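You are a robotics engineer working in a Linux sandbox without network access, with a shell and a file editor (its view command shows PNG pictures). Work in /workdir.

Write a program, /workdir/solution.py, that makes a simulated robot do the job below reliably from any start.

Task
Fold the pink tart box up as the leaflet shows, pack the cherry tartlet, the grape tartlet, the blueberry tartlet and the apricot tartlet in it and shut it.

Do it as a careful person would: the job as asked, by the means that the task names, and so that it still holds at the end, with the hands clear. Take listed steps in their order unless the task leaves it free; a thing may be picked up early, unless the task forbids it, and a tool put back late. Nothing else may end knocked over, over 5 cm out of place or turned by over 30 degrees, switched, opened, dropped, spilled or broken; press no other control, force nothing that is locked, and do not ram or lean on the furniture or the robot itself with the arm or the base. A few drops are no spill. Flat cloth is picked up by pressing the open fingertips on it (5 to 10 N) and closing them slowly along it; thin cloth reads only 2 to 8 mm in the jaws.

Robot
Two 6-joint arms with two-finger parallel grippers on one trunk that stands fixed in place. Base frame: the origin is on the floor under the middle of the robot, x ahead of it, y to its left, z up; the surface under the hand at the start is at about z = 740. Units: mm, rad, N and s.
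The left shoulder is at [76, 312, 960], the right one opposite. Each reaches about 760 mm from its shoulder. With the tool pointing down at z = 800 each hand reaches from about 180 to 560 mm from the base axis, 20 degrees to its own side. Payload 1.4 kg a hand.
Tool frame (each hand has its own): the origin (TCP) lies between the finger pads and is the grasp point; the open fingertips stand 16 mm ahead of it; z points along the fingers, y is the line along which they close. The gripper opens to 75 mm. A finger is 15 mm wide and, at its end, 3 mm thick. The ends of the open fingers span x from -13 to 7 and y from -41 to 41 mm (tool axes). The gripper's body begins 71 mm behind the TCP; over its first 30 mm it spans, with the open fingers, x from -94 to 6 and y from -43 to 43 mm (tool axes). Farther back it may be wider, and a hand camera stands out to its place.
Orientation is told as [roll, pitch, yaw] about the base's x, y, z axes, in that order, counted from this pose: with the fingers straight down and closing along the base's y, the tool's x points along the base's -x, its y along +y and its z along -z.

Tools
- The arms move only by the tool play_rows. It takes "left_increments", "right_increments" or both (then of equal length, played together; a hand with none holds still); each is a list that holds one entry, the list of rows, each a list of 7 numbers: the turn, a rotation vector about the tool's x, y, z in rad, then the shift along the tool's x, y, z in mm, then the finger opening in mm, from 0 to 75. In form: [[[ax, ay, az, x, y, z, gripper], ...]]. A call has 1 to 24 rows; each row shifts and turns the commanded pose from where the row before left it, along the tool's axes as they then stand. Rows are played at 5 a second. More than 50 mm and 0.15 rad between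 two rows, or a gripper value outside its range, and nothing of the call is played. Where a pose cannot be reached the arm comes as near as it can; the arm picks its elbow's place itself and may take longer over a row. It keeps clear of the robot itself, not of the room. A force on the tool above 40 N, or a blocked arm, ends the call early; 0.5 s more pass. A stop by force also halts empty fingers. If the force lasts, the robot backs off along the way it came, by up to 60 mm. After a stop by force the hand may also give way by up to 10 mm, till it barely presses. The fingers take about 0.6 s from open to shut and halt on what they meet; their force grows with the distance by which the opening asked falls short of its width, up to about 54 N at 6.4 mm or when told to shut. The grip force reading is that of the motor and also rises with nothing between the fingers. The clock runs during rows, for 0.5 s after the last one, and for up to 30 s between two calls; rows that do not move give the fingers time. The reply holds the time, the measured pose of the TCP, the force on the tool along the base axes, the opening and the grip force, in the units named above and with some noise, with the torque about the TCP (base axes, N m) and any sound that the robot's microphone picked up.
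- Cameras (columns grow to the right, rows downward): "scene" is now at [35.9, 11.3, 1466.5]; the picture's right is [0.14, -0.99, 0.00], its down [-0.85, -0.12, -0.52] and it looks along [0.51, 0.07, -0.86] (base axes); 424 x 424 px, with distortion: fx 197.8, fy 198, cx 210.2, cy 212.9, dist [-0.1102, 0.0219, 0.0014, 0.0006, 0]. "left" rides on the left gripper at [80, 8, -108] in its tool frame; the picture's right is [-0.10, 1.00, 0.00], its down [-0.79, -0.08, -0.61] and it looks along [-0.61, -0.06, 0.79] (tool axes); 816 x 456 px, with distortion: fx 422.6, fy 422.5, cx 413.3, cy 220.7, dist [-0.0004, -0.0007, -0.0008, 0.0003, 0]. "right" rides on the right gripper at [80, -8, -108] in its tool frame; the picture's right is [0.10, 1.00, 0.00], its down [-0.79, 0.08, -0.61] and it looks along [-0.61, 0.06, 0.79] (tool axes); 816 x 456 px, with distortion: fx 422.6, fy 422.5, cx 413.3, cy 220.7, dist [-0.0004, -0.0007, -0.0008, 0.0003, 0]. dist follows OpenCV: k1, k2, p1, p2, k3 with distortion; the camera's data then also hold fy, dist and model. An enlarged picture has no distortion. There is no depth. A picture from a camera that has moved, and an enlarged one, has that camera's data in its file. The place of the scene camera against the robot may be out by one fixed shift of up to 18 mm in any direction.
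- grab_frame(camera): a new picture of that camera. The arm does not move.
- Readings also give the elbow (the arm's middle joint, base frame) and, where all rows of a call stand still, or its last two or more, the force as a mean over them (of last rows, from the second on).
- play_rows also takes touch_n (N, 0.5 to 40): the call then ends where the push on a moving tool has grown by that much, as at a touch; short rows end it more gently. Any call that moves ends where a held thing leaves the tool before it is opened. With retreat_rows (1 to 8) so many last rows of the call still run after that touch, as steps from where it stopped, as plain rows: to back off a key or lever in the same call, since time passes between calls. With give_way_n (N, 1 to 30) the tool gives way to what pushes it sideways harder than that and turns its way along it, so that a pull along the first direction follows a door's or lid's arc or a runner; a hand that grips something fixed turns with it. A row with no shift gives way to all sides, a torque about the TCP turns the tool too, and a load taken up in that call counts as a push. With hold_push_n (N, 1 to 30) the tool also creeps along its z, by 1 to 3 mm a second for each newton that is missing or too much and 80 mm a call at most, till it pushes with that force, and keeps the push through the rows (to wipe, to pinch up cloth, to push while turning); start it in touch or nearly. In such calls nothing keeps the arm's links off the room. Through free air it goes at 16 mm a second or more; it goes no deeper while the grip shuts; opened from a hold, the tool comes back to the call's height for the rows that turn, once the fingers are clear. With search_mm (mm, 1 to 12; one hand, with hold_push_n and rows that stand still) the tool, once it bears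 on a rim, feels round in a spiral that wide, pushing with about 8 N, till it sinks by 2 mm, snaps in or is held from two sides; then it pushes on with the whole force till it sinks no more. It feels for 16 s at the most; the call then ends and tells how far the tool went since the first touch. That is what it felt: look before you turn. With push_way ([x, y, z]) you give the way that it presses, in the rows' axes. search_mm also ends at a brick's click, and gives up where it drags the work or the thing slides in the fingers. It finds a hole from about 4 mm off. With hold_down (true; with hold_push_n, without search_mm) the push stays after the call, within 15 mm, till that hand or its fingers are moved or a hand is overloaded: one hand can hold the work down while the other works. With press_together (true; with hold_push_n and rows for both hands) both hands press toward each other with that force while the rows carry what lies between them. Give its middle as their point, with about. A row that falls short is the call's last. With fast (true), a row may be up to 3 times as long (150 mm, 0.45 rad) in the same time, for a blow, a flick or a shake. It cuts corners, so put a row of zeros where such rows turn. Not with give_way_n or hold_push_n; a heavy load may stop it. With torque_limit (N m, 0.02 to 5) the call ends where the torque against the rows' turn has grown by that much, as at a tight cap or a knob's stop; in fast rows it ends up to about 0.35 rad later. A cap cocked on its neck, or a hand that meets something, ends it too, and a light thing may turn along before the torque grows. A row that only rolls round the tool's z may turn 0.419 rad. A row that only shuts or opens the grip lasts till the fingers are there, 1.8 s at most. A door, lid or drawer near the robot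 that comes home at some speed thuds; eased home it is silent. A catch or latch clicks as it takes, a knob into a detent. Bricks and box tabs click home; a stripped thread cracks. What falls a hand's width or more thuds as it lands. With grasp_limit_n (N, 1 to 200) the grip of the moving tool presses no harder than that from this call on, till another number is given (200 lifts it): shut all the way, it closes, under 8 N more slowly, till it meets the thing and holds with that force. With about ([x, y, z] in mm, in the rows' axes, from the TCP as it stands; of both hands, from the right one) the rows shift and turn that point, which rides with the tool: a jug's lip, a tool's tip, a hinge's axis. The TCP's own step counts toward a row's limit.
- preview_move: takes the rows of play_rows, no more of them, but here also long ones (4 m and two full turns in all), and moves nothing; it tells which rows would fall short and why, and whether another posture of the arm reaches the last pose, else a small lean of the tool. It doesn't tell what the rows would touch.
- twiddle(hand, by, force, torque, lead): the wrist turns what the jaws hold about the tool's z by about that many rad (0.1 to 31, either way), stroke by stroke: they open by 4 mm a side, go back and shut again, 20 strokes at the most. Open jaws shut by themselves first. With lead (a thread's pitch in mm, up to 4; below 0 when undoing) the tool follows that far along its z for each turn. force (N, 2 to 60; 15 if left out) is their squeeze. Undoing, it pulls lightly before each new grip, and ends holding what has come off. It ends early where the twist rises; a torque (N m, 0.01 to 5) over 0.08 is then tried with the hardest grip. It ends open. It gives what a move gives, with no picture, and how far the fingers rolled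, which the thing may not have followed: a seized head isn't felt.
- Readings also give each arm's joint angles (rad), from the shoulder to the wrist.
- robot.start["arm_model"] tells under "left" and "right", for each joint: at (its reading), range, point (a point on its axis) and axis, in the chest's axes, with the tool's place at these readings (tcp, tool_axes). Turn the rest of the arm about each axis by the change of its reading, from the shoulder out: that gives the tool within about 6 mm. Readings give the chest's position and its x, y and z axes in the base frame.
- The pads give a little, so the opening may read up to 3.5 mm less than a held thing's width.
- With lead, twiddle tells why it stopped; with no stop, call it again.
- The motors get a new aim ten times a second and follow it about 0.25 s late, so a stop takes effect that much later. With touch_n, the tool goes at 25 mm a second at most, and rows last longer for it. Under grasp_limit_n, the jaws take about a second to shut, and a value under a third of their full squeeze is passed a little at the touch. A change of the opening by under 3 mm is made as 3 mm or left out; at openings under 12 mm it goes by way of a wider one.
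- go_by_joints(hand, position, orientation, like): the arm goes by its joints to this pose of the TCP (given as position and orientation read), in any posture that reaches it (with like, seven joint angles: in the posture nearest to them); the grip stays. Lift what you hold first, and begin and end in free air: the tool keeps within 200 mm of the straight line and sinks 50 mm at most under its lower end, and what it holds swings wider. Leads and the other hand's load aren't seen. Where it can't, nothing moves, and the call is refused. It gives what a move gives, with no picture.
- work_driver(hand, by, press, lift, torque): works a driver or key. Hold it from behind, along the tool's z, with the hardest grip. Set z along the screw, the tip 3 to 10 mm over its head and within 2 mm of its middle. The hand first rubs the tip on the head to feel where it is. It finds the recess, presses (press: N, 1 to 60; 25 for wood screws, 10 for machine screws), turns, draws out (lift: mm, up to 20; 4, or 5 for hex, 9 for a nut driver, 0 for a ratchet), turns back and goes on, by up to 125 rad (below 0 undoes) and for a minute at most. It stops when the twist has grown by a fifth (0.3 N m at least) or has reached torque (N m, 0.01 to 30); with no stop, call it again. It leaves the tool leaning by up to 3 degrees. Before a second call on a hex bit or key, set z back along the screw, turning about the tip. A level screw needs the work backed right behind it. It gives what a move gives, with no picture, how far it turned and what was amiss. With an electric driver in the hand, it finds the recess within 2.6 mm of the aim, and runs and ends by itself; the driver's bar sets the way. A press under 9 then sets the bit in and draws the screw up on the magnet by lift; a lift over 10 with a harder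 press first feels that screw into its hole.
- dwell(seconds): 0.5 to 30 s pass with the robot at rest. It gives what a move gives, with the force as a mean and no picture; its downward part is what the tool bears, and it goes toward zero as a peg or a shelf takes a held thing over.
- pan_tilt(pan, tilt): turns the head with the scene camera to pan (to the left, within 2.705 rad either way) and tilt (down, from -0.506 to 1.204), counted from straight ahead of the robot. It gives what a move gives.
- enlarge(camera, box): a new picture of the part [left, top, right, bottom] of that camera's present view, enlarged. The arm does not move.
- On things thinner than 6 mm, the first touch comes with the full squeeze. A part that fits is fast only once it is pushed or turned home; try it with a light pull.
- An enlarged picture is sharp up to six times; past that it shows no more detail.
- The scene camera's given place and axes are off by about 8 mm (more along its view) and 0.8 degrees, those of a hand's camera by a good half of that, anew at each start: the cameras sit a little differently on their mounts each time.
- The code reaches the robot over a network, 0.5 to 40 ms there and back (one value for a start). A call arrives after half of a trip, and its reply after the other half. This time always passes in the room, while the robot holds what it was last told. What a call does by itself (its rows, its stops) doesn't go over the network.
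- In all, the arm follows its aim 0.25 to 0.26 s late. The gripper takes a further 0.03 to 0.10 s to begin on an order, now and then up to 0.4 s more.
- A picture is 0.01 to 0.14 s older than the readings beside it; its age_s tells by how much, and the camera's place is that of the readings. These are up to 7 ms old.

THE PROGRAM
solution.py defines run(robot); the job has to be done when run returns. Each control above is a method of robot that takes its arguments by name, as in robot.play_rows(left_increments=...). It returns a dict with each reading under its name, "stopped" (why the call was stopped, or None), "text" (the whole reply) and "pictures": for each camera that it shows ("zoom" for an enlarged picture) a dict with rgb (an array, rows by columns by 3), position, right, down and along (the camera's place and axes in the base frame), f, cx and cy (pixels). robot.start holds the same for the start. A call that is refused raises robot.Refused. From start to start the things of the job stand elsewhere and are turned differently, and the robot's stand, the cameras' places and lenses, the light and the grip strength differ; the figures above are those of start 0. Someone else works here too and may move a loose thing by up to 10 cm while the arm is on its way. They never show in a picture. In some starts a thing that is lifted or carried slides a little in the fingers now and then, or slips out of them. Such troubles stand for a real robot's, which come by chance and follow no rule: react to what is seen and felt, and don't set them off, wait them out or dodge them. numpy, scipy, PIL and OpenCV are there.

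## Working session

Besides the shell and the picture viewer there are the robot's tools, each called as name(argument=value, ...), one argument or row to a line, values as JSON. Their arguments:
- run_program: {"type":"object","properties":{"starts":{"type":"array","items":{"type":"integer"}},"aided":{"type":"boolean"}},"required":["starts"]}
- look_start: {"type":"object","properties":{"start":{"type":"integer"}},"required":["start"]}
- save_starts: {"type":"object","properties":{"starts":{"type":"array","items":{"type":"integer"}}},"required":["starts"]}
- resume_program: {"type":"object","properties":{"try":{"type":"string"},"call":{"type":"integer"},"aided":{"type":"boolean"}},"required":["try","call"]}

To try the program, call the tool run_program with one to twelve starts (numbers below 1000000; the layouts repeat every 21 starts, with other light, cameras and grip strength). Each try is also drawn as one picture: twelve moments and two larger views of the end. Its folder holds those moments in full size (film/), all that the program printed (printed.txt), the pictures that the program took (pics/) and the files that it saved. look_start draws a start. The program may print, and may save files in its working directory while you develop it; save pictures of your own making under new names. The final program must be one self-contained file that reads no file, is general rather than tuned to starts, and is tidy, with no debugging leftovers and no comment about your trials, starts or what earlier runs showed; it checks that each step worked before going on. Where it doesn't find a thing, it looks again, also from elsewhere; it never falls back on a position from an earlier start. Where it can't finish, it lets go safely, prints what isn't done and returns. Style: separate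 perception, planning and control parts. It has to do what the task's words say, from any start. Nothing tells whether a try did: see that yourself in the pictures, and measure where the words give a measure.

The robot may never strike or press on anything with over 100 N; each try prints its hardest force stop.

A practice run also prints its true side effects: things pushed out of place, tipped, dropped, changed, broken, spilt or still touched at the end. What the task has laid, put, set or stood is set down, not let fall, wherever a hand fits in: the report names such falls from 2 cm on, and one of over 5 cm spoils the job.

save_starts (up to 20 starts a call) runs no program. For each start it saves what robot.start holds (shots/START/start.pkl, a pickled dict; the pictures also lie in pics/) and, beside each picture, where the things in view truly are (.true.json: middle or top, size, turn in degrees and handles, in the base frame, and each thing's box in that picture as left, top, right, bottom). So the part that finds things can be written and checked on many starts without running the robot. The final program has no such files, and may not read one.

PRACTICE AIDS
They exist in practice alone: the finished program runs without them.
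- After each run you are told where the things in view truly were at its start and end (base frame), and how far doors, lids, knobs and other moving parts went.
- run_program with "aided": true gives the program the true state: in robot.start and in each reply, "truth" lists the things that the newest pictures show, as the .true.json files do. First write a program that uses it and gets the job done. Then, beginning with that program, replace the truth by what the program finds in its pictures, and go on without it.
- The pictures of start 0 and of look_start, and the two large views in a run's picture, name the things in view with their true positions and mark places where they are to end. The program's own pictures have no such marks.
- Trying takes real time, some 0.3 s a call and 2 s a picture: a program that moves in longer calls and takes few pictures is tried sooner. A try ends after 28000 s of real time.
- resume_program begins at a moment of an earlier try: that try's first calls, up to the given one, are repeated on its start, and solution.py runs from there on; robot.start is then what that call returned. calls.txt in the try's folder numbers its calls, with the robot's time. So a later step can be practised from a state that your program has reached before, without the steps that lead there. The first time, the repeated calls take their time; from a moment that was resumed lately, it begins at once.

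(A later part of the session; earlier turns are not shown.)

```bash
cd /workdir && cat src/c_planning.py src/d_control.py
```

```text
# ======================================================================================
# Planning
# ======================================================================================

CREASE_STIFFNESS = 1.6e-3
WIDEST = 75.0


class Step:
    """A waypoint: the tool's true pose, the opening, the force to push with, and the speed (mm/s) to get there."""

    def __init__(self, tool, opening=None, push=(0, 0, 0), speed=100.0, rows=1, point=TIP, twist=(0, 0, 0)):
        self.tool, self.opening, self.speed, self.rows, self.point = tool, opening, speed, rows, point
        self.push = np.r_[push, twist + cross(tool[:3, :3] @ (point - TIP), vec(*push)) / 1000]


def pointing(frame, place, z, x, point=TIP):
    """The pose that has a point of the tool at a place, with the tool's axes as given, all in a frame."""
    rotation = axes(z, x)
    return frame @ pose(rotation, np.asarray(place, float) - rotation @ point)


def rest_after(bend):
    """The angle to which a crease springs back from a bend."""
    return 0.6 * max(bend - 0.3, 0.0)


def bend_for(rest):
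    return min(rest / 0.6 + 0.3, np.pi)


def crease_moment(crease, bend, rest):
    """N m that hold a crease at a bend."""
    length = np.linalg.norm(PANELS[crease].outline[0] - PANELS[crease].outline[-1])
    return CREASE_STIFFNESS * length * max(bend - max(rest, rest_after(bend)), 0.0)


def in_steps(openings, first):
    """Openings changed only by steps that the gripper makes."""
    made = []
    for opening in openings:
        if abs(opening - first) > 1.5:
            first += np.sign(opening - first) * max(abs(opening - first), 3.1)
        first = float(np.clip(first, 0, WIDEST))
        made.append(first)
    return made


def widest_foot(width, rest):
    """How far inside a crease one fingertip can stand while the other clears the panel's edge."""
    return min(WIDEST - 4.5 - width * np.cos(rest) - CARD / 2 * np.sin(rest), width + 7)


def plan_lift(width, rest, foot, tilts):
    """Openings to expect while the hand tilts about its foot and the other pad carries the panel's edge."""
    angles = np.arange(rest, 2.6, 0.01)
    out, up = foot + width * np.cos(angles), width * np.sin(angles)
    carrying = np.maximum.accumulate(np.arctan2(up, out) - np.arcsin(np.minimum(up[0] / np.hypot(out, up), 1)))
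    openings = [out[0]]
    for tilt in tilts:
        lead = np.interp(tilt, carrying, angles) - tilt
        openings.append(max(foot * np.cos(tilt) + (width * np.cos(lead) if lead < 1 else 0), openings[-1] - 6))
    return openings[1:]


def plan_flatten(width, rest, foot, bend):
    """Rows of (tilt, opening, angle of the panel, lever) that lay a raised panel over towards the foot.

    The pad pushes the panel's edge until the two lie flush; from there on the fingertip presses its face.
    """
    lever = min(0.6 * width, 0.58 * foot)
    peak, rows = np.arcsin(lever / foot), []
    for angle in np.linspace(rest, bend, int((bend - rest) / 0.2) + 2):
        along, normal = vec(np.cos(angle), np.sin(angle)), vec(np.sin(angle), -np.cos(angle))
        hinge = vec(foot, -CARD / 2)
        if angle < np.pi / 2 + peak:
            tilt = np.interp(angle, [rest, np.pi / 2 + peak], [0.06, peak])
            rows.append((tilt, (hinge + width * along + CARD / 2 * normal) @ [np.cos(tilt), np.sin(tilt)], angle, width))
        else:
            tip = hinge + lever * along + CARD / 2 * normal
            if (hinge + width * along - CARD / 2 * normal) @ unit(tip) < 1:
                break
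            rows.append((np.arctan2(tip[1], tip[0]), np.linalg.norm(tip), angle, lever))
    return rows


class Pinch:
    """Poses of a hand astride a crease: x runs outwards from the crease, z up from the table.

    The foot is the fingertip that stands inside the crease; a tilt raises the other one.
    """

    def __init__(self, poses, crease, along, side):
        panel = PANELS[crease]
        origin = panel.pivot * [1, 1, 0] + np.abs(panel.axis) * along
        self.frame, self.side = poses[panel.parent] @ pose(axes(EZ, cross(EZ, panel.axis)), origin), side

    def foot(self, opening):
        return TIP - self.side * EY * opening / 2

    def tool(self, tilt, opening, x, z):
        return pointing(self.frame, (x, 0, z), (np.sin(tilt), 0, -np.cos(tilt)), self.side * EY, self.foot(opening))

    def step(self, tilt, opening, x, z=3.5, press=0.0, moment=0.0, grip=None, speed=300.0, rows=1):
        """grip is the opening asked for, where that is not the one expected."""
        return Step(self.tool(tilt, opening, x, z), opening if grip is None else grip, -press * EZ, speed, rows,
                    self.foot(opening), -moment * self.frame[:3, 1])


def leaning(forwards, sideways=0.0, roll=0.0):
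    """The hand's turn in box axes when it leans towards the front wall and towards the robot."""
    return turn(-EX * forwards) @ turn(-EY * sideways) @ turn(EZ * roll) @ POINTING_DOWN


def finger_points(opening, sides=(1, -1)):
    """Points along the edges of the fingers."""
    z = np.arange(-62, 15.1, 1.0)
    back = np.interp(z, (-62, -35, 0, 12.3, 15), (-60, -42.2, -19.3, -8.7, -7))
    thick = np.interp(z, (-62, -10, 15), (27, 6.4, 2.2))
    return np.vstack([np.c_[x + 0 * z, side * (opening / 2 + y + 0 * z), z]
                      for side in sides for x in (6.5, back) for y in (0, thick)])


def touching(poses, name, spot, rotation, points, tip=TIP, gap=0.0):
    """The tool's pose with its tip over a spot of a panel's outer face, and the fingers that far from the face."""
    tool = pose(rotation, apply(poses[name], (*spot, 0)) - rotation @ tip)
    local = apply(np.linalg.inv(poses[name]) @ tool, points)
    depth = local[PANELS[name].outside(local) < 0, 2].max()
    return pose(position=-poses[name][:3, 2] * (depth + gap)) @ tool


def plan_ear(box, angles, ear, rotation, bend):
    """Steps that bring the shut fingers down outside an ear, that push it round, and that let it spring back.

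    rotation gives the hand's turn in box axes for an angle of the ear.
    """
    panel, rest, radius = PANELS[ear], angles[ear], 40.0
    spot = np.sign(panel.middle) * (113, 83.5 + radius)

    def step(angle, gap=0.0, pushing=False):
        side = np.interp(angle, (rest, rest + 1), (angles[panel.parent], max(angles[panel.parent], 1.42)))
        poses = fold(box, {**angles, ear: angle, panel.parent: side})
        tool = touching(poses, ear, spot, box[:3, :3] @ rotation(angle), finger_points(0), gap=gap)
        force = crease_moment(ear, angle, rest) * 1000 / radius if pushing else 0.0
        return Step(tool, 0, force * poses[ear][:3, 2], speed=70)

    first, back = step(rest, 9), max(rest, rest_after(bend))
    last = step(back, 5)
    return ([Step(pose(position=EZ * 45) @ first.tool, 0), first],
            [step(angle, pushing=True) for angle in np.linspace(rest, bend, 9)],
            [*(step(angle) for angle in np.linspace(bend, back, 5)[1:-1]), last, Step(pose(position=EZ * 45) @ last.tool)])


def plan_roll(box, angles):
    """Steps that raise the front wall and roll the inner wall over.

    One finger carries the inner wall round; the other comes to bear on the front wall from outside.
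    """
    lever, front, doubled = 28.0, angles["front"], angles["rim"] + angles["inner"]
    stages = np.vstack([np.linspace((front, doubled), (1.15, max(doubled, 1.2)), 7),
                        np.radians([(71, 85), (76, 100), (81, 111), (85, 122), (88, 135), (89, 150), (90, 165), (90, 180)])])
    steps = []
    for k, (wall, bend) in enumerate(stages):
        poses = fold(np.eye(4), {"front": wall, "rim": bend / 2, "inner": bend / 2})
        share = min(k / 7, 1.0)
        tilt = 0.5 + 0.3 * share
        behind = apply(poses["front"], (0, HALF_LENGTH + 28, -1.5 * (bend < 3)))
        for _ in range(3):
            rotation = leaning(tilt, 0.4 * min(1.0, 1.5 * share))
            tip = apply(touching(poses, "inner", (0, 142.5 + lever), rotation, finger_points(0, [-1])), TIP)
            if share == 1:
                tilt = np.clip(np.arctan2(tip[2] - behind[2], behind[1] - tip[1]), 0, 0.8)
        normal = poses["front"][:3, 2]
        opening = (tip - behind) @ normal / (-rotation[:, 1] @ normal) if share == 1 else 42 * share
        tip[2] = max(tip[2], 3)
        inward = crease_moment("inner", bend / 2, doubled / 2) * 1000 / lever * poses["inner"][:3, 2]
        lacking = crease_moment("front", wall, front) * 1000 - cross(tip - PANELS["front"].pivot, inward)[0]
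        finger = TIP - EY * opening / 2
        steps.append(Step(box @ pose(rotation, tip - rotation @ finger), opening,
                          box[:3, :3] @ (inward - EY * max(lacking, 0) / 45), 70, 1, finger))
    for step, opening in zip(steps, in_steps([step.opening for step in steps], 0)):
        step.opening = opening
    return steps


# ======================================================================================
# Control
# ======================================================================================

STIFFNESS = vec(80, 80, 80, 10, 10, 10)
BACKLASH = vec(0.0033, 0.0012, 0.0005, 0.0015, 0.0024, 0.0022)
SLUGGISH = vec(0, 0, 0, 0.5, 0.5, 0.5)
ROW_TIME = 0.2


class Arm:
    """What is known of one arm: its readings, its commanded posture and its joints' friction."""

    def __init__(self, start, hand):
        self.hand, self.chain = hand, Chain(start, hand)
        self.ahead = vec(0.005, 0.019, 0.008, 0.012, 0.0145, 0.012)
        self.astern = -vec(0.005, 0.025, 0.018, 0.014, 0.0145, 0.012)
        self.command = self.chain.zero.copy()
        self.lead, self.push, self.trim = np.zeros((3, 6))
        self.read(start)
        self.goal, self.grip = self.q.copy(), min(75.0, self.opening)

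    def read(self, reply):
        rotation = Rotation.from_euler("xyz", reply[f"{self.hand}_orientation"]).as_matrix() @ POINTING_DOWN
        rough = vec(*reply[f"{self.hand}_joint angles"])[Chain.USED]
        self.motors = self.chain.solve(pose(rotation, reply[f"{self.hand}_position"]), rough)[0]
        self.strain = self.command - self.motors
        self.q = self.motors - BACKLASH * self.leaning(self.strain)
        self.opening = reply[f"{self.hand}_opening"]
        self.force = vec(*reply[f"{self.hand}_contact_force"])

    def leaning(self, strain):
        return np.clip((2 * strain - self.ahead - self.astern) / (0.7 * (self.ahead - self.astern)), -1, 1)

    def command_for(self, goal, push, following):
        """The posture to command so that the arm, trailing by its friction, comes to the goal and pushes."""
        self.lead = np.clip(self.lead + 6 * (goal - self.goal), self.astern, self.ahead)
        self.goal, self.push = goal, push
        goal = goal + SLUGGISH * (following - goal)
        return goal + self.lead + self.trim + BACKLASH * self.leaning(self.lead) + self.chain.torques(goal, push[:3], TIP, push[3:]) / STIFFNESS

    def halt(self, command):
        """Take note that a call was cut short at this commanded posture."""
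        self.command, self.goal = command.copy(), self.q.copy()
        self.lead, self.push, self.trim = np.zeros((3, 6))

    def correct(self, most):
        """Lean into what the arm fell short of its goal, with no more than that force."""
        self.trim = self.trim + 0.8 * (self.goal - self.q)
        levers = np.array([self.chain.torques(self.q, axis) for axis in np.eye(3)]).T
        force = np.linalg.lstsq(levers / np.sqrt(STIFFNESS)[:, None], self.trim * np.sqrt(STIFFNESS), rcond=None)[0]
        self.trim *= min(1.0, most / max(np.linalg.norm(force), 1e-6))

    def learn_friction(self, moved):
        """After a move in free air, in which each joint last went by moved."""
        for bound, going in ((self.ahead, moved > 0.008), (self.astern, moved < -0.008)):
            going &= np.abs(self.strain - bound) < 0.015
            bound[going] += 0.2 * (self.strain - bound)[going]
        self.ahead, self.astern = np.maximum(self.ahead, 0.002), np.minimum(self.astern, -0.002)

    def rows_to(self, command, opening, pieces):
        """Rows for play_rows that take the commanded pose to that of the given posture."""
        before, after, rows = self.chain.forward(self.command), self.chain.forward(command), []
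        rotation = turn_of(before[:3, :3].T @ after[:3, :3]) / pieces
        shift = (after[:3, 3] - before[:3, 3]) / pieces
        for k in range(pieces):
            rows.append([*rotation.tolist(), *(shift @ before[:3, :3] @ turn(k * rotation)).tolist(), float(np.clip(opening, 0, WIDEST))])
        self.command, self.grip = command, opening
        return rows

    def pieces_to(self, command):
        step = np.linalg.inv(self.chain.forward(self.command)) @ self.chain.forward(command)
        return int(max(np.linalg.norm(step[:3, 3]) / 48, np.linalg.norm(turn_of(step[:3, :3])) / 0.145)) + 1


class Motion:
    """Moves both arms through true poses."""

    def __init__(self, robot):
        self.robot = robot
        self.arms = {hand: Arm(robot.start, hand) for hand in HANDS}
        self.tracker = Tracker({hand: arm.chain for hand, arm in self.arms.items()})

    def call(self, control, **arguments):
        reply = getattr(self.robot, control)(**arguments)
        for arm in self.arms.values():
            arm.read(reply)
        return reply

    def tool(self, hand):
        """Where the tool truly is."""
        return self.tracker.links(hand, self.arms[hand].q)[0]

    def aim(self, hand):
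        """Where the tool was last sent."""
        return self.tracker.links(hand, self.arms[hand].goal)[0]

    def posture(self, hand, tool, near=None):
        """Joint angles for a true pose, or None where the arm cannot get there."""
        chain = self.arms[hand].chain
        q, miss = self.tracker.solve(hand, tool, chain.guess(tool) if near is None else near)
        if near is None:
            q, miss = self.tracker.solve(hand, tool, (q + np.pi) % (2 * np.pi) - np.pi)
        return q if miss < 1 and chain.margin(q) > 0.04 else None

    def jump(self, hand, q):
        """Go to a posture by the robot's own planner, which also makes the commanded pose known."""
        arm = self.arms[hand]
        goal = arm.chain.forward(q)
        arm.command = q.copy()
        self.call("go_by_joints", hand=hand, position=goal[:3, 3].tolist(), like=np.insert(q, 2, 0).tolist(),
                  orientation=Rotation.from_matrix(goal[:3, :3] @ POINTING_DOWN).as_euler("xyz").tolist())
        arm.goal, arm.lead, arm.push, arm.trim = arm.q.copy(), arm.strain.copy(), np.zeros(6), np.zeros(6)

    def end_of(self, hand, track):
        arm = self.arms[hand]
        return track[-1] if track else (arm.goal, arm.push, arm.grip)

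    def track_of(self, hand, steps, after=()):
        """Posture, push and opening for each row of straight moves through the steps."""
        track = list(after)
        q, push, opening = self.end_of(hand, track)
        tool = self.tracker.links(hand, q)[0]
        for step in steps:
            lead = pose(position=step.point)
            way = max(np.linalg.norm(apply(step.tool, step.point) - apply(tool, step.point)),
                      180 * np.linalg.norm(turn_of(tool[:3, :3].T @ step.tool[:3, :3])))
            count = max(step.rows, int(np.ceil(way / (step.speed * ROW_TIME) - 0.2)))
            opening = opening if step.opening is None else step.opening
            for share in np.arange(1, count + 1) / count:
                q = self.posture(hand, blend(tool @ lead, step.tool @ lead, share) @ np.linalg.inv(lead), q)
                if q is None:
                    raise Failed(f"the {hand} arm cannot reach {np.round(step.tool[:3, 3])}")
                track.append((q, push + share * (step.push - push), opening))
            tool, push = step.tool, step.push
        return track

    def swing_of(self, hand, q, opening=None, after=()):
        """The track of a move by the joints, easing off at its end."""
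        chain, (first, _, grip) = self.arms[hand].chain, self.end_of(hand, after)
        way = np.linalg.norm(chain.forward(q)[:3, 3] - chain.forward(first)[:3, 3])
        count = int(max(way / 32, np.abs(q - first).max() / 0.11)) + 2
        shares = 1 - (1 - np.arange(1, count + 1) / count) ** 1.3
        return [*after, *((first + share * (q - first), np.zeros(6), grip if opening is None else opening) for share in shares)]

    def get_clear(self, hand, opening):
        """From wherever a move has ended: ease off, open, and rise as nearly straight as the joints allow."""
        arm, tool, track = self.arms[hand], self.tool(hand), []
        q = arm.q
        for height in (2, 4, 6, 12, 25, 40, 60, 80):
            q = self.tracker.solve(hand, pose(position=EZ * height) @ tool, q)[0]
            q = np.clip(q, arm.chain.low + 0.1, arm.chain.high - 0.1)
            track.append((q, arm.push * max(0.0, 1 - height / 6), opening))
        with contextlib.suppress(Failed):
            self.play({hand: track}, grasp_limit_n=200)
        self.jump(hand, q)

    def travel(self, hand, tool, opening=None, clear=75.0):
        """Go to a pose through free air, crossing with the fingertips at least that high over the table."""
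        def over(place):
            lowest = min(apply(place, TIP + s * EY * WIDEST / 2)[2] for s in (1, -1))
            return pose(position=EZ * max(TABLE + clear - lowest, 0)) @ place

        q = self.posture(hand, over(tool))
        if q is None:
            raise Failed(f"the {hand} arm cannot reach {np.round(tool[:3, 3])}")
        now = self.aim(hand)
        track = self.track_of(hand, [] if np.allclose(over(now), now, atol=5) else [Step(over(now))])
        track = self.swing_of(hand, q, opening, track)
        self.play({hand: self.track_of(hand, [] if np.allclose(over(tool), tool) else [Step(tool, speed=80)], track)}, free=True)

    def play(self, tracks, free=False, trimmed=False, **options):
        """Play the hands' tracks together.  free tells that they touch nothing."""
        length = max(len(track) for track in tracks.values())
        rows = {hand: [] for hand in tracks}
        moved = {hand: np.zeros(6) for hand in tracks}
        commands = []
        for k in range(length):
            due = {}
            for hand, track in tracks.items():
                arm = self.arms[hand]
                q, push, opening = track[min(k, len(track) - 1)]
                if k < len(track):
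                    moved[hand] = q - arm.goal
                if not trimmed:
                    arm.trim = arm.trim * (1 - 1 / max(min(length, 3) - k, 1))
                due[hand] = np.clip(arm.command_for(q, push, track[min(k + 1, len(track) - 1)][0]), arm.chain.low + 0.02, arm.chain.high - 0.02), opening
            pieces = max(self.arms[hand].pieces_to(due[hand][0]) for hand in due)
            for hand in due:
                rows[hand] += self.arms[hand].rows_to(*due[hand], pieces)
            commands += [{hand: due[hand][0] for hand in due}] * pieces
        for first in range(0, len(commands), 24):
            reply = self.call("play_rows", **{f"{hand}_increments": [rows[hand][first:first + 24]] for hand in rows}, **options)
            short = [reply[key] for key in reply if "as far as the arm can" in key]
            if reply["stopped"] or short:
                for hand in rows:
                    row = first + int(re.search(r"\d+", short[0]).group()) - 1 if short else None
                    self.arms[hand].halt(self.arms[hand].motors if reply["stopped"] else commands[row][hand])
                raise Failed(f"a move was cut short ({reply['stopped'] or short[0]})")
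        if free:
            for hand in tracks:
                self.arms[hand].learn_friction(moved[hand])

    def move(self, hand, *steps, **options):
        self.play({hand: self.track_of(hand, steps)}, **options)

    def follow(self, hand, steps, most, **options):
        """Go through the steps one by one, making up after each for what resists, with that force at most."""
        for step in steps:
            self.move(hand, step, trimmed=True, **options)
            self.arms[hand].correct(most)

    def settle(self, hand, tool, within=1.2, tries=4):
        """In free air: bring the fingertips to within that distance of where the pose has them."""
        arm = self.arms[hand]
        for attempt in range(tries + 1):
            miss = np.linalg.norm(apply(tool, TIP) - apply(self.tool(hand), TIP))
            goal = self.posture(hand, tool, arm.q)
            if miss < within or attempt == tries or goal is None:
                return miss
            error = goal - arm.q
            lever = np.abs(arm.chain.torques(arm.q, unit(apply(tool, TIP) - apply(self.tool(hand), TIP)))) * 1000
            going = np.abs(error) * np.maximum(lever, 100) > 0.4
            slack = np.where(error > 0, np.maximum(arm.ahead, arm.strain), np.minimum(arm.astern, arm.strain))
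            arm.lead = np.where(going, slack, arm.strain)
            command = np.where(going, goal + slack + BACKLASH * np.sign(error), arm.command)
            arm.goal = goal
            self.call("play_rows", **{f"{hand}_increments": [arm.rows_to(command, arm.grip, arm.pieces_to(command))]})
```

```bash
cd /workdir && cat src/e_job.py dev/dbg.py dev/e.py
```

```text
# ======================================================================================
# The job
# ======================================================================================

PARKED = {hand: pose(turn([0, -0.1, 0]) @ POINTING_DOWN, (230, s * 430, 950)) for hand, s in (("left", 1), ("right", -1))}
VIEWS = {"right": [((-90, -60, 190), (0.2, 0.05, -1), (-1, 0, 0)), ((-60, -60, 100), (0.1, 0.1, -1), (-1, 0, 0)),
                   ((-40, 0, 70), (0.3, 0.2, -1), (-0.3, -1, 0)), ((-60, -20, 70), (0.1, 0.3, -1), (-0.5, 1, 0))],
         "left": [((-70, 120, 190), (0.3, -0.4, -1), (-1, 0.3, 0)), ((-40, 100, 100), (0.3, -0.3, -1), (-1, 0.3, 0)),
                  ((-40, 70, 70), (0.3, -0.5, -1), (0, 1, 0)), ((-60, 80, 70), (0.4, -0.3, -1), (-1, -0.4, 0))]}


def settings(creases, low, high):
    """Candidate angles of creases that bend alike."""
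    return [dict.fromkeys(creases, angle) for angle in np.arange(low, high, 0.035 / len(creases))]


class Job:
    def __init__(self, robot):
        self.motion = Motion(robot)
        self.arms, self.tracker = self.motion.arms, self.motion.tracker
        self.eyes = Eyes(robot, self.arms, self.tracker)

    def at(self, place, z, x, point=TIP):
        return pointing(self.tracker.box(), place, z, x, point)

    def angle(self, *creases):
        return sum(self.tracker.angles()[crease] for crease in creases)

    def park(self, hand):
        self.motion.travel(hand, PARKED[hand])

    def recover(self, hand):
        """After a move that was cut short: let go, rise, and make the commanded pose known again."""
        self.motion.get_clear(hand, min(WIDEST, self.arms[hand].opening + 20))

    # ---- getting ready ----

    def find_box(self):
        for hand in HANDS:
            self.motion.jump(hand, self.motion.posture(hand, PARKED[hand]))
        for point in ((400, -40), (400, -300), (400, 300)):
            self.eyes.turn_head(point)
            if self.eyes.see_blank():
                return
        raise Failed("the flat box was not found")

    def calibrate(self, hand):
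        """Learn an arm's errors from several views of the box."""
        for k, view in enumerate(VIEWS[hand]):
            self.motion.travel(hand, self.at(*view), WIDEST)
            self.eyes.look(hand) if k else self.eyes.check_mount(hand)

    def slide_box(self, goal, within=10):
        """Draw the box over the table by two fingertips pressed on its base."""
        motion = self.motion
        for attempt in range(6):
            way = vec(*goal, TABLE) - self.tracker.box()[:3, 3]
            if np.linalg.norm(way) < within * (1 if attempt < 3 else 2):
                return
            flat = max(self.tracker.get("creases")) < 0.05
            first, above = (self.at((0, -62 if flat else -25, z), -EZ, -EX) for z in (3, 14))
            last = pose(position=1.25 * way + 4 * unit(way)) @ first
            motion.travel("right", above, WIDEST)
            motion.move("right", Step(first, speed=30), Step(first, push=-8 * EZ, rows=3),
                        Step(first, push=4 * unit(way) - 9 * EZ), Step(last, push=5 * unit(way) - 9 * EZ, speed=70, rows=2))
            after = motion.tool("right")
            motion.move("right", Step(pose(position=EZ * 3) @ after, rows=2), Step(pose(position=EZ * 90) @ after))
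            if flat:
                self.park("right")
                if not self.eyes.see_blank():
                    break
            else:
                self.tracker.box_may_move(3 + 0.15 * np.linalg.norm(way), 0.04, (*way[:2], 0))
                motion.travel("right", self.at(*VIEWS["right"][0]))
                self.eyes.look("right")
        raise Failed("the box could not be drawn into reach")

    # ---- folding with one hand ----

    def pinch_side(self, crease, along):
        """Which way round the right hand stands at a crease, and how far it can tilt there."""
        choices = []
        for side in (1, -1):
            pinch = Pinch(self.tracker.panels(), crease, along, side)
            for tilt in np.arange(0, 0.9, 0.04):
                q = self.motion.posture("right", pinch.tool(tilt, 60, -28, 3))
                if q is None or self.arms["right"].chain.margin(q) < 0.12:
                    break
                choices.append((tilt, self.arms["right"].chain.margin(q), side))
        if not choices:
            raise Failed(f"the {crease} is out of reach")
        steepest, _, side = max(choices)
        return side, steepest

    def prise(self, pinch, width, steepest):
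        """Pinch a flat panel between its edge and a fingertip at its crease, and tilt it up."""
        motion, arm, press, top = self.motion, self.arms["right"], 19, min(steepest, 0.7)
        opening = min(WIDEST, width + 21)
        motion.move("right", pinch.step(-0.05, opening, -13, 14, speed=60), pinch.step(-0.06, opening, -13, 2, speed=20),
                    pinch.step(-0.06, opening, -13, press=press, moment=-0.15, rows=3))
        motion.move("right", pinch.step(-0.06, opening - 8, -9, press=press, moment=-0.15, grip=0, rows=7), grasp_limit_n=20)
        opening = arm.opening
        x = apply(np.linalg.inv(pinch.frame) @ motion.tool("right"), pinch.foot(opening))[0]
        motion.move("right", pinch.step(top, opening, x, 5, press, grip=opening - 12, rows=6))
        self.leave(pinch, top, x, press)

    def lift(self, pinch, width, rest, steepest):
        """Take a panel that stands off the table by its edge, and carry it as far as the hand can tilt."""
        motion, press, foot = self.motion, 18, widest_foot(width, rest)
        first = np.clip((width * np.sin(rest) - 12) / WIDEST, -0.03, 0.1)
        tilts = np.linspace(first + 0.06, min(steepest, 0.7), 6)
        least = max(foot * np.cos(tilts[-1]) - 4, 14)
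        motion.move("right", *self.descent(pinch, first, foot), pinch.step(first, WIDEST, -foot, press=press, rows=3))
        motion.move("right", pinch.step(first, WIDEST - 5, -foot, press=press, grip=least, rows=3),
                    *(pinch.step(tilt, opening, 2 - foot, press=press, moment=0.4 * tilt, grip=least)
                      for tilt, opening in zip(tilts, plan_lift(width, rest, foot - 2, tilts))), grasp_limit_n=11)
        self.leave(pinch, tilts[-1], 2 - foot, press)

    def flatten(self, pinch, crease, width, rest, bend):
        """Lay a raised panel over onto the card."""
        motion, press, foot = self.motion, 18, widest_foot(width, rest)
        rows = plan_flatten(width, rest, foot, bend)
        motion.move("right", *self.descent(pinch, 0.06, foot), pinch.step(0.06, WIDEST, -foot, press=press, rows=3))
        motion.move("right", *(pinch.step(tilt, opening, -foot, press=press, grip=grip,
                                          moment=crease_moment(crease, angle, rest) * (1 + foot * np.cos(angle) / lever))
                               for (tilt, opening, angle, lever), grip in zip(rows, in_steps([row[1] for row in rows], WIDEST))))
        motion.call("dwell", seconds=5)
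        motion.move("right", *(pinch.step(tilt, opening + 6, -foot, press=press) for tilt, opening, angle, _ in rows[-2::-2] if angle > 1.9),
                    pinch.step(0.3, WIDEST, -foot, press=press, rows=3), *self.ascent(pinch, 0.3, -foot))

    def descent(self, pinch, tilt, foot):
        return [pinch.step(tilt, WIDEST, 5 - foot, 18, speed=70), pinch.step(tilt, WIDEST, 3 - foot, 9, speed=30),
                pinch.step(tilt, WIDEST, -foot, 3, speed=20)]

    def ascent(self, pinch, tilt, x):
        return [pinch.step(tilt, WIDEST, x, 6, rows=2), pinch.step(tilt, WIDEST, x + 3, 16), pinch.step(0, WIDEST, x + 3, 70, speed=120)]

    def leave(self, pinch, tilt, x, press):
        """Let a panel spring back while the foot still holds the card down, then rise."""
        opening = self.arms["right"].opening
        self.motion.move("right", pinch.step(tilt, opening + 6, x, press=press, grip=min(WIDEST, opening + 16), rows=2),
                         pinch.step(tilt / 2, WIDEST, x, press=press, rows=3), *self.ascent(pinch, tilt / 2, x), grasp_limit_n=200)

    def crease(self, creases, along, width, wanted, enough):
        """Bend a panel in stages until it rests at about the wanted angle."""
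        candidates, crease = (), creases[0]
        for _ in range(12):
            side, steepest = self.pinch_side(crease, along)
            self.motion.travel("right", Pinch(self.tracker.panels(), crease, along, side).tool(0, WIDEST, -22, 78), WIDEST)
            self.eyes.look("right", candidates)
            rest, pinch = self.angle(*creases), Pinch(self.tracker.panels(), crease, along, side)
            if rest > enough:
                return
            try:
                if rest < 0.1:
                    self.prise(pinch, width, steepest)
                elif rest < 0.9:
                    self.lift(pinch, width, rest, steepest)
                else:
                    self.flatten(pinch, crease, width, rest, bend_for(wanted))
            except Failed as trouble:
                print(f"{crease}: {trouble}")
                self.recover("right")
            self.tracker.box_may_move(6, 0.04)
            candidates = settings(creases, rest / len(creases) - 0.2, 2.1 / len(creases))
        raise Failed(f"the {crease} does not stay up")

    # ---- folding with both hands ----

    def placed(self, place, rotation, point=TIP):
        return self.tracker.box() @ pose(rotation, np.asarray(place, float) - rotation @ point)

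    def hold(self, hand, place, rotation):
        """Press the card onto the table with shut fingers."""
        above, down = (self.placed((*place, z), rotation) for z in (16, 3))
        self.motion.travel(hand, above, 0)
        self.motion.move(hand, Step(down, speed=30), Step(down, push=-20 * EZ, rows=4))

    def let_go(self, hand):
        tool = self.motion.tool(hand)
        self.motion.move(hand, Step(pose(position=EZ * 3) @ tool, rows=3), Step(pose(position=EZ * 75) @ tool))

    def turn_ear(self, hand, ear, rotation):
        motion, candidates = self.motion, ()
        for _ in range(4):
            motion.travel(hand, plan_ear(self.tracker.box(), self.tracker.angles(), ear, rotation, 2.3)[0][0].tool, 0)
            self.eyes.look(hand, candidates)
            if self.angle(ear) > 1.0:
                return
            approach, push, leave = plan_ear(self.tracker.box(), self.tracker.angles(), ear, rotation, 2.3)
            motion.move(hand, *approach)
            motion.follow(hand, push, 4)
            motion.move(hand, *leave)
            self.tracker.box_may_move(2, 0.02)
            candidates = settings([ear], self.angle(ear) - 0.2, 1.9)
        raise Failed(f"the {ear} does not stay in")

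    def roll_front(self):
        motion = self.motion
        steps = plan_roll(self.tracker.box(), self.tracker.angles())
        outside = pose(position=self.tracker.box()[:3, :3] @ vec(0, 24, 0)) @ steps[0].tool
        motion.travel("left", pose(position=EZ * 50) @ outside, 0)
        self.eyes.look("left")
        steps = plan_roll(self.tracker.box(), self.tracker.angles())
        outside = pose(position=self.tracker.box()[:3, :3] @ vec(0, 24, 0)) @ steps[0].tool
        motion.move("left", Step(outside, speed=50))
        motion.follow("left", steps, 12)


# ---- development only ----
import pickle, time, os, builtins, sys, traceback
def print(*a):
    with open('out.txt','a') as f: builtins.print(*a,file=f)
TN={'near side':'right side','far side':'left side','near front ear':'right front ear','far front ear':'left front ear','near back ear':'right back ear','far back ear':'left back ear','front':'front wall','rim':'wall top','inner':'inner wall','back':'back wall','lid':'lid','flap':'lid flap','near wing':'right lid wing','far wing':'left lid wing'}
AID=True
def ab(n): return ''.join(w[0] for w in n.split()).upper() if ' ' in n else n
class Log:
    def __init__(s,robot):
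        s.r=robot; s.log=[]; s.start=robot.start; s.Refused=robot.Refused; s.truth={}; s.clock=0; s.n=0; s.take(robot.start); s.said={}; s.verbose=False; s.last={}
    def take(s,r):
        s.now={t['name']:t for t in r.get('truth') or []}; s.truth.update(s.now); s.clock=r.get('clock',s.clock); s.last=r
    def __getattr__(s,n):
        f=getattr(s.r,n)
        def g(**k):
            r=f(**k); s.take(r); s.n+=1
            s.log.append((n,k,{a:b for a,b in r.items() if a not in('pictures','text')}))
            for a in r:
                if 'sound' in a or 'heard' in a or 'click' in a: print('   SOUND',s.n,a,r[a])
            return r
        return g
    def ang(s,k):
        t=s.truth.get('pink tart box '+TN[k]); return t['now'] if t else np.nan
    def tr(s,full=False):
        """what changed in the truth"""
        b=s.now.get('pink tart box'); o=''
        if b:
            t=f"({b['centre'][0]:.0f},{b['centre'][1]:.0f},{b['centre'][2]-740:.0f})y{(b['yaw']%360)-180:.0f}"+(f"t{b['tilt']}" if b['tilt'] else '')
            if full or t!=s.said.get('box'): o=t+' '
            s.said['box']=t
        for k,v in TN.items():
            t=s.now.get('pink tart box '+v)
            if t and (abs(t['now']-s.said.get(k,0))>0.9 or full and abs(t['now'])>1): o+=f"{ab(k)}={t['now']:.0f} "; s.said[k]=t['now']
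        return o
def overlay(T,cam,name):
    im=np.ascontiguousarray(cam.rgb.copy()); f=T.last_fit
    for p,ok in zip(f['pixels'],f['fits']): cv2.circle(im,tuple(np.round(p).astype(int)),1,(0,255,0) if ok else (0,0,255),-1)
    cv2.imwrite(name+'.jpg',im[...,::-1],[cv2.IMWRITE_JPEG_QUALITY,88])
def caller():
    for f in traceback.extract_stack()[::-1]:
        if f.name not in ('caller','play','move','follow','fit','look','look_from_head','check_mount','dplay','dfit'): return f.name
def state_of(J):
    return dict(T={k:v for k,v in J.tracker.__dict__.items() if k not in('chains','see_fingers')},arms={h:{k:v for k,v in a.__dict__.items() if k!='chain'} for h,a in J.arms.items()},wide=J.eyes.wide and J.eyes.wide.__dict__,
                chains={h:a.chain.__dict__ for h,a in J.arms.items()},job={k:v for k,v in J.__dict__.items() if k not in('motion','arms','tracker','eyes','R')})
def restore(J,s):
    J.tracker.__dict__.update(s['T']); J.__dict__.update(s['job'])
    for h,a in J.arms.items(): a.__dict__.update(s['arms'][h]); a.chain.__dict__.update(s['chains'][h])
    J.eyes.wide=Camera.__new__(Camera); J.eyes.wide.__dict__.update(s['wide'])
def mark(J,tag=''):
    R=J.R; pickle.dump(dict(state_of(J),n=R.n,truth=R.truth,clock=R.clock),open(f'cp{R.n}.pkl','wb')); print(f'== CP {R.n} t={R.clock:.0f} {tag} | {R.tr(True)}')
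def resumed(J):
    """load the checkpoint that belongs to this moment"""
    import glob
    R=J.R
    if R.clock<1: return None
    for f in sorted(glob.glob('/workdir/runs/*/cp*.pkl'),reverse=True):
        s=pickle.load(open(f,'rb'))
        if abs(s['clock']-R.clock)<0.35 and abs(s['arms']['right']['opening']-R.start['right_opening'])<1 and np.abs(np.array(R.start['right_joint angles'])[Chain.USED]-s['arms']['right']['motors']).max()<0.004:
            restore(J,s); R.n=s['n']; R.truth={**s['truth'],**R.truth}; print('resumed',f); return s['n']
    raise SystemExit('no checkpoint')
def instrument(J,R):
    J.R=R; M,E,T=J.motion,J.eyes,J.tracker; play,fit=M.play,E.fit; dry=type(R.r).__name__=='Fake'
    def dplay(tracks,free=False,**k):
        try: play(tracks,free,**k)
        finally:
            t=R.tr()
            if (not free and R.verbose) or ('=' in t):
                o=f'#{R.n} {caller()}'
                for h in tracks:
                    a=M.arms[h]; Bi=np.linalg.inv(T.box()); to=Bi@M.tool(h); w=a.opening
                    tips=sorted((apply(to,TIP+s*EY*w/2) for s in (1,-1)),key=lambda p:np.linalg.norm(p[:2]-[0,-100]))
                    f=lambda v:'['+' '.join(f'{x:.0f}' for x in v)+']'
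                    o+=f" {h[0]}"+(f(tips[0])+f(tips[1]) if w>8 else f(apply(to,TIP)))+f" e{f(apply(to,TIP)-apply(Bi@M.aim(h),TIP))} F{f(a.force)} g{w:.0f}/{R.last.get(h+'_grip_force',0):.0f}"
                print(o,'|',t)
    def dfit(cam,source,candidates=()):
        if dry:
            for k in (candidates[0] if candidates else ()): T.expect(k,DRY(k,T.angles()[k]),0.01)
            return 1,100
        pickle.dump(dict(state_of(J),cam=dict(cam.__dict__,rgb=cv2.imencode('.png',cam.rgb)[1]),source=source,candidates=candidates,truth={k:R.ang(k) for k in TN},box=R.truth.get('pink tart box')),open(f'look{R.n:04d}.pkl','wb'))
        if AID and R.truth:
            for k in TN:
                if np.isfinite(R.ang(k)) and abs(np.degrees(T.angles()[k])-R.ang(k))>1.5: T.expect(k,np.radians(R.ang(k)),0.015)
            tb=R.truth['pink tart box']; now=vec(*tb['centre'][:2],np.radians(tb['yaw']%360-180)); off=getattr(J,'gauge',None); idx=T.part['box'][[0,1,5]]
            if off is not None and np.abs(now+off-T.x[idx]).dot([1,1,100])>6: T.x[idx]=now+off
            r=fit(cam,source,()); J.gauge=T.x[idx]-now
        else: r=fit(cam,source,candidates)
        if 1:
            overlay(T,cam,f'o{R.n:04d}_{source}'); b=T.get('box')
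        bad=' '.join(f'{ab(k)}={np.degrees(v):.0f}/{R.ang(k):.0f}' for k,v in T.angles().items() if (candidates and k in candidates[0]) or abs(np.degrees(v)-R.ang(k))>3)
        tb=R.truth.get('pink tart box'); e=f"err({b[0]-tb['centre'][0]:.0f},{b[1]-tb['centre'][1]:.0f},{np.degrees(b[5])-(tb['yaw']%360-180):.0f})" if tb else f'est({b[0]:.0f},{b[1]:.0f},{np.degrees(b[5]):.0f})'
        print(f'  look#{R.n} {source[0]} {r[0]:.2f} {r[1]} {e} {bad}'+(' score' if candidates else ''))
        return r
    M.play,E.fit=dplay,dfit
    if dry: T.see_fingers=lambda *a: 1
def DRY(k,a): return min(1.62,a*2+0.25)
def run(robot):
    np.set_printoptions(precision=2,suppress=True,linewidth=200)
    R=Log(robot); J=Job(R); instrument(J,R)
    try: exp(J,resumed(J))
    except Failed as e:
        print('FAILED',e,[f.name+':'+str(f.lineno) for f in traceback.extract_tb(e.__traceback__)][1:]); 
        if type(robot).__name__=='Fake': raise
    finally: pickle.dump(R.log,open('log.pkl','wb')); print('END',R.n,R.clock,R.tr(True))
def sides(J):
    J.hold('left',(0,168),leaning(0.5))
    for s in ('near','far'): J.crease([s+' side'],0,48.8,1.55,1.28)
    J.let_go('left')
def inner(J):
    J.R.verbose=False
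    J.let_go('right'); J.park('left')
    J.crease(['rim','inner'],-16,54.3,1,0.3)
def ears(J):
    J.R.verbose=True
    J.hold('right',(0,-35),leaning(-0.35))
    J.turn_ear('left','near front ear',lambda a: leaning(0.45,0,-1.3-0.3*a))
    J.turn_ear('left','far front ear',lambda a: leaning(0.55,0.35))
def roll(J):
    J.R.verbose=True
    J.hold('right',(0,-35),leaning(-0.35)); J.roll_front()
def prep(J):
    J.find_box(); J.calibrate('right')
    if type(J.R.r).__name__=='Fake': J.tracker.x[J.tracker.part['box'][:2]]=[400,-195]
    J.slide_box((403,-195)); J.park('right'); J.calibrate('left')
STAGES=[prep,sides,ears,inner,roll]
def exp(J,n):
    for k in range(getattr(J,'stage',0),len(STAGES)):
        STAGES[k](J); J.stage=k+1; mark(J,STAGES[k].__name__)
```

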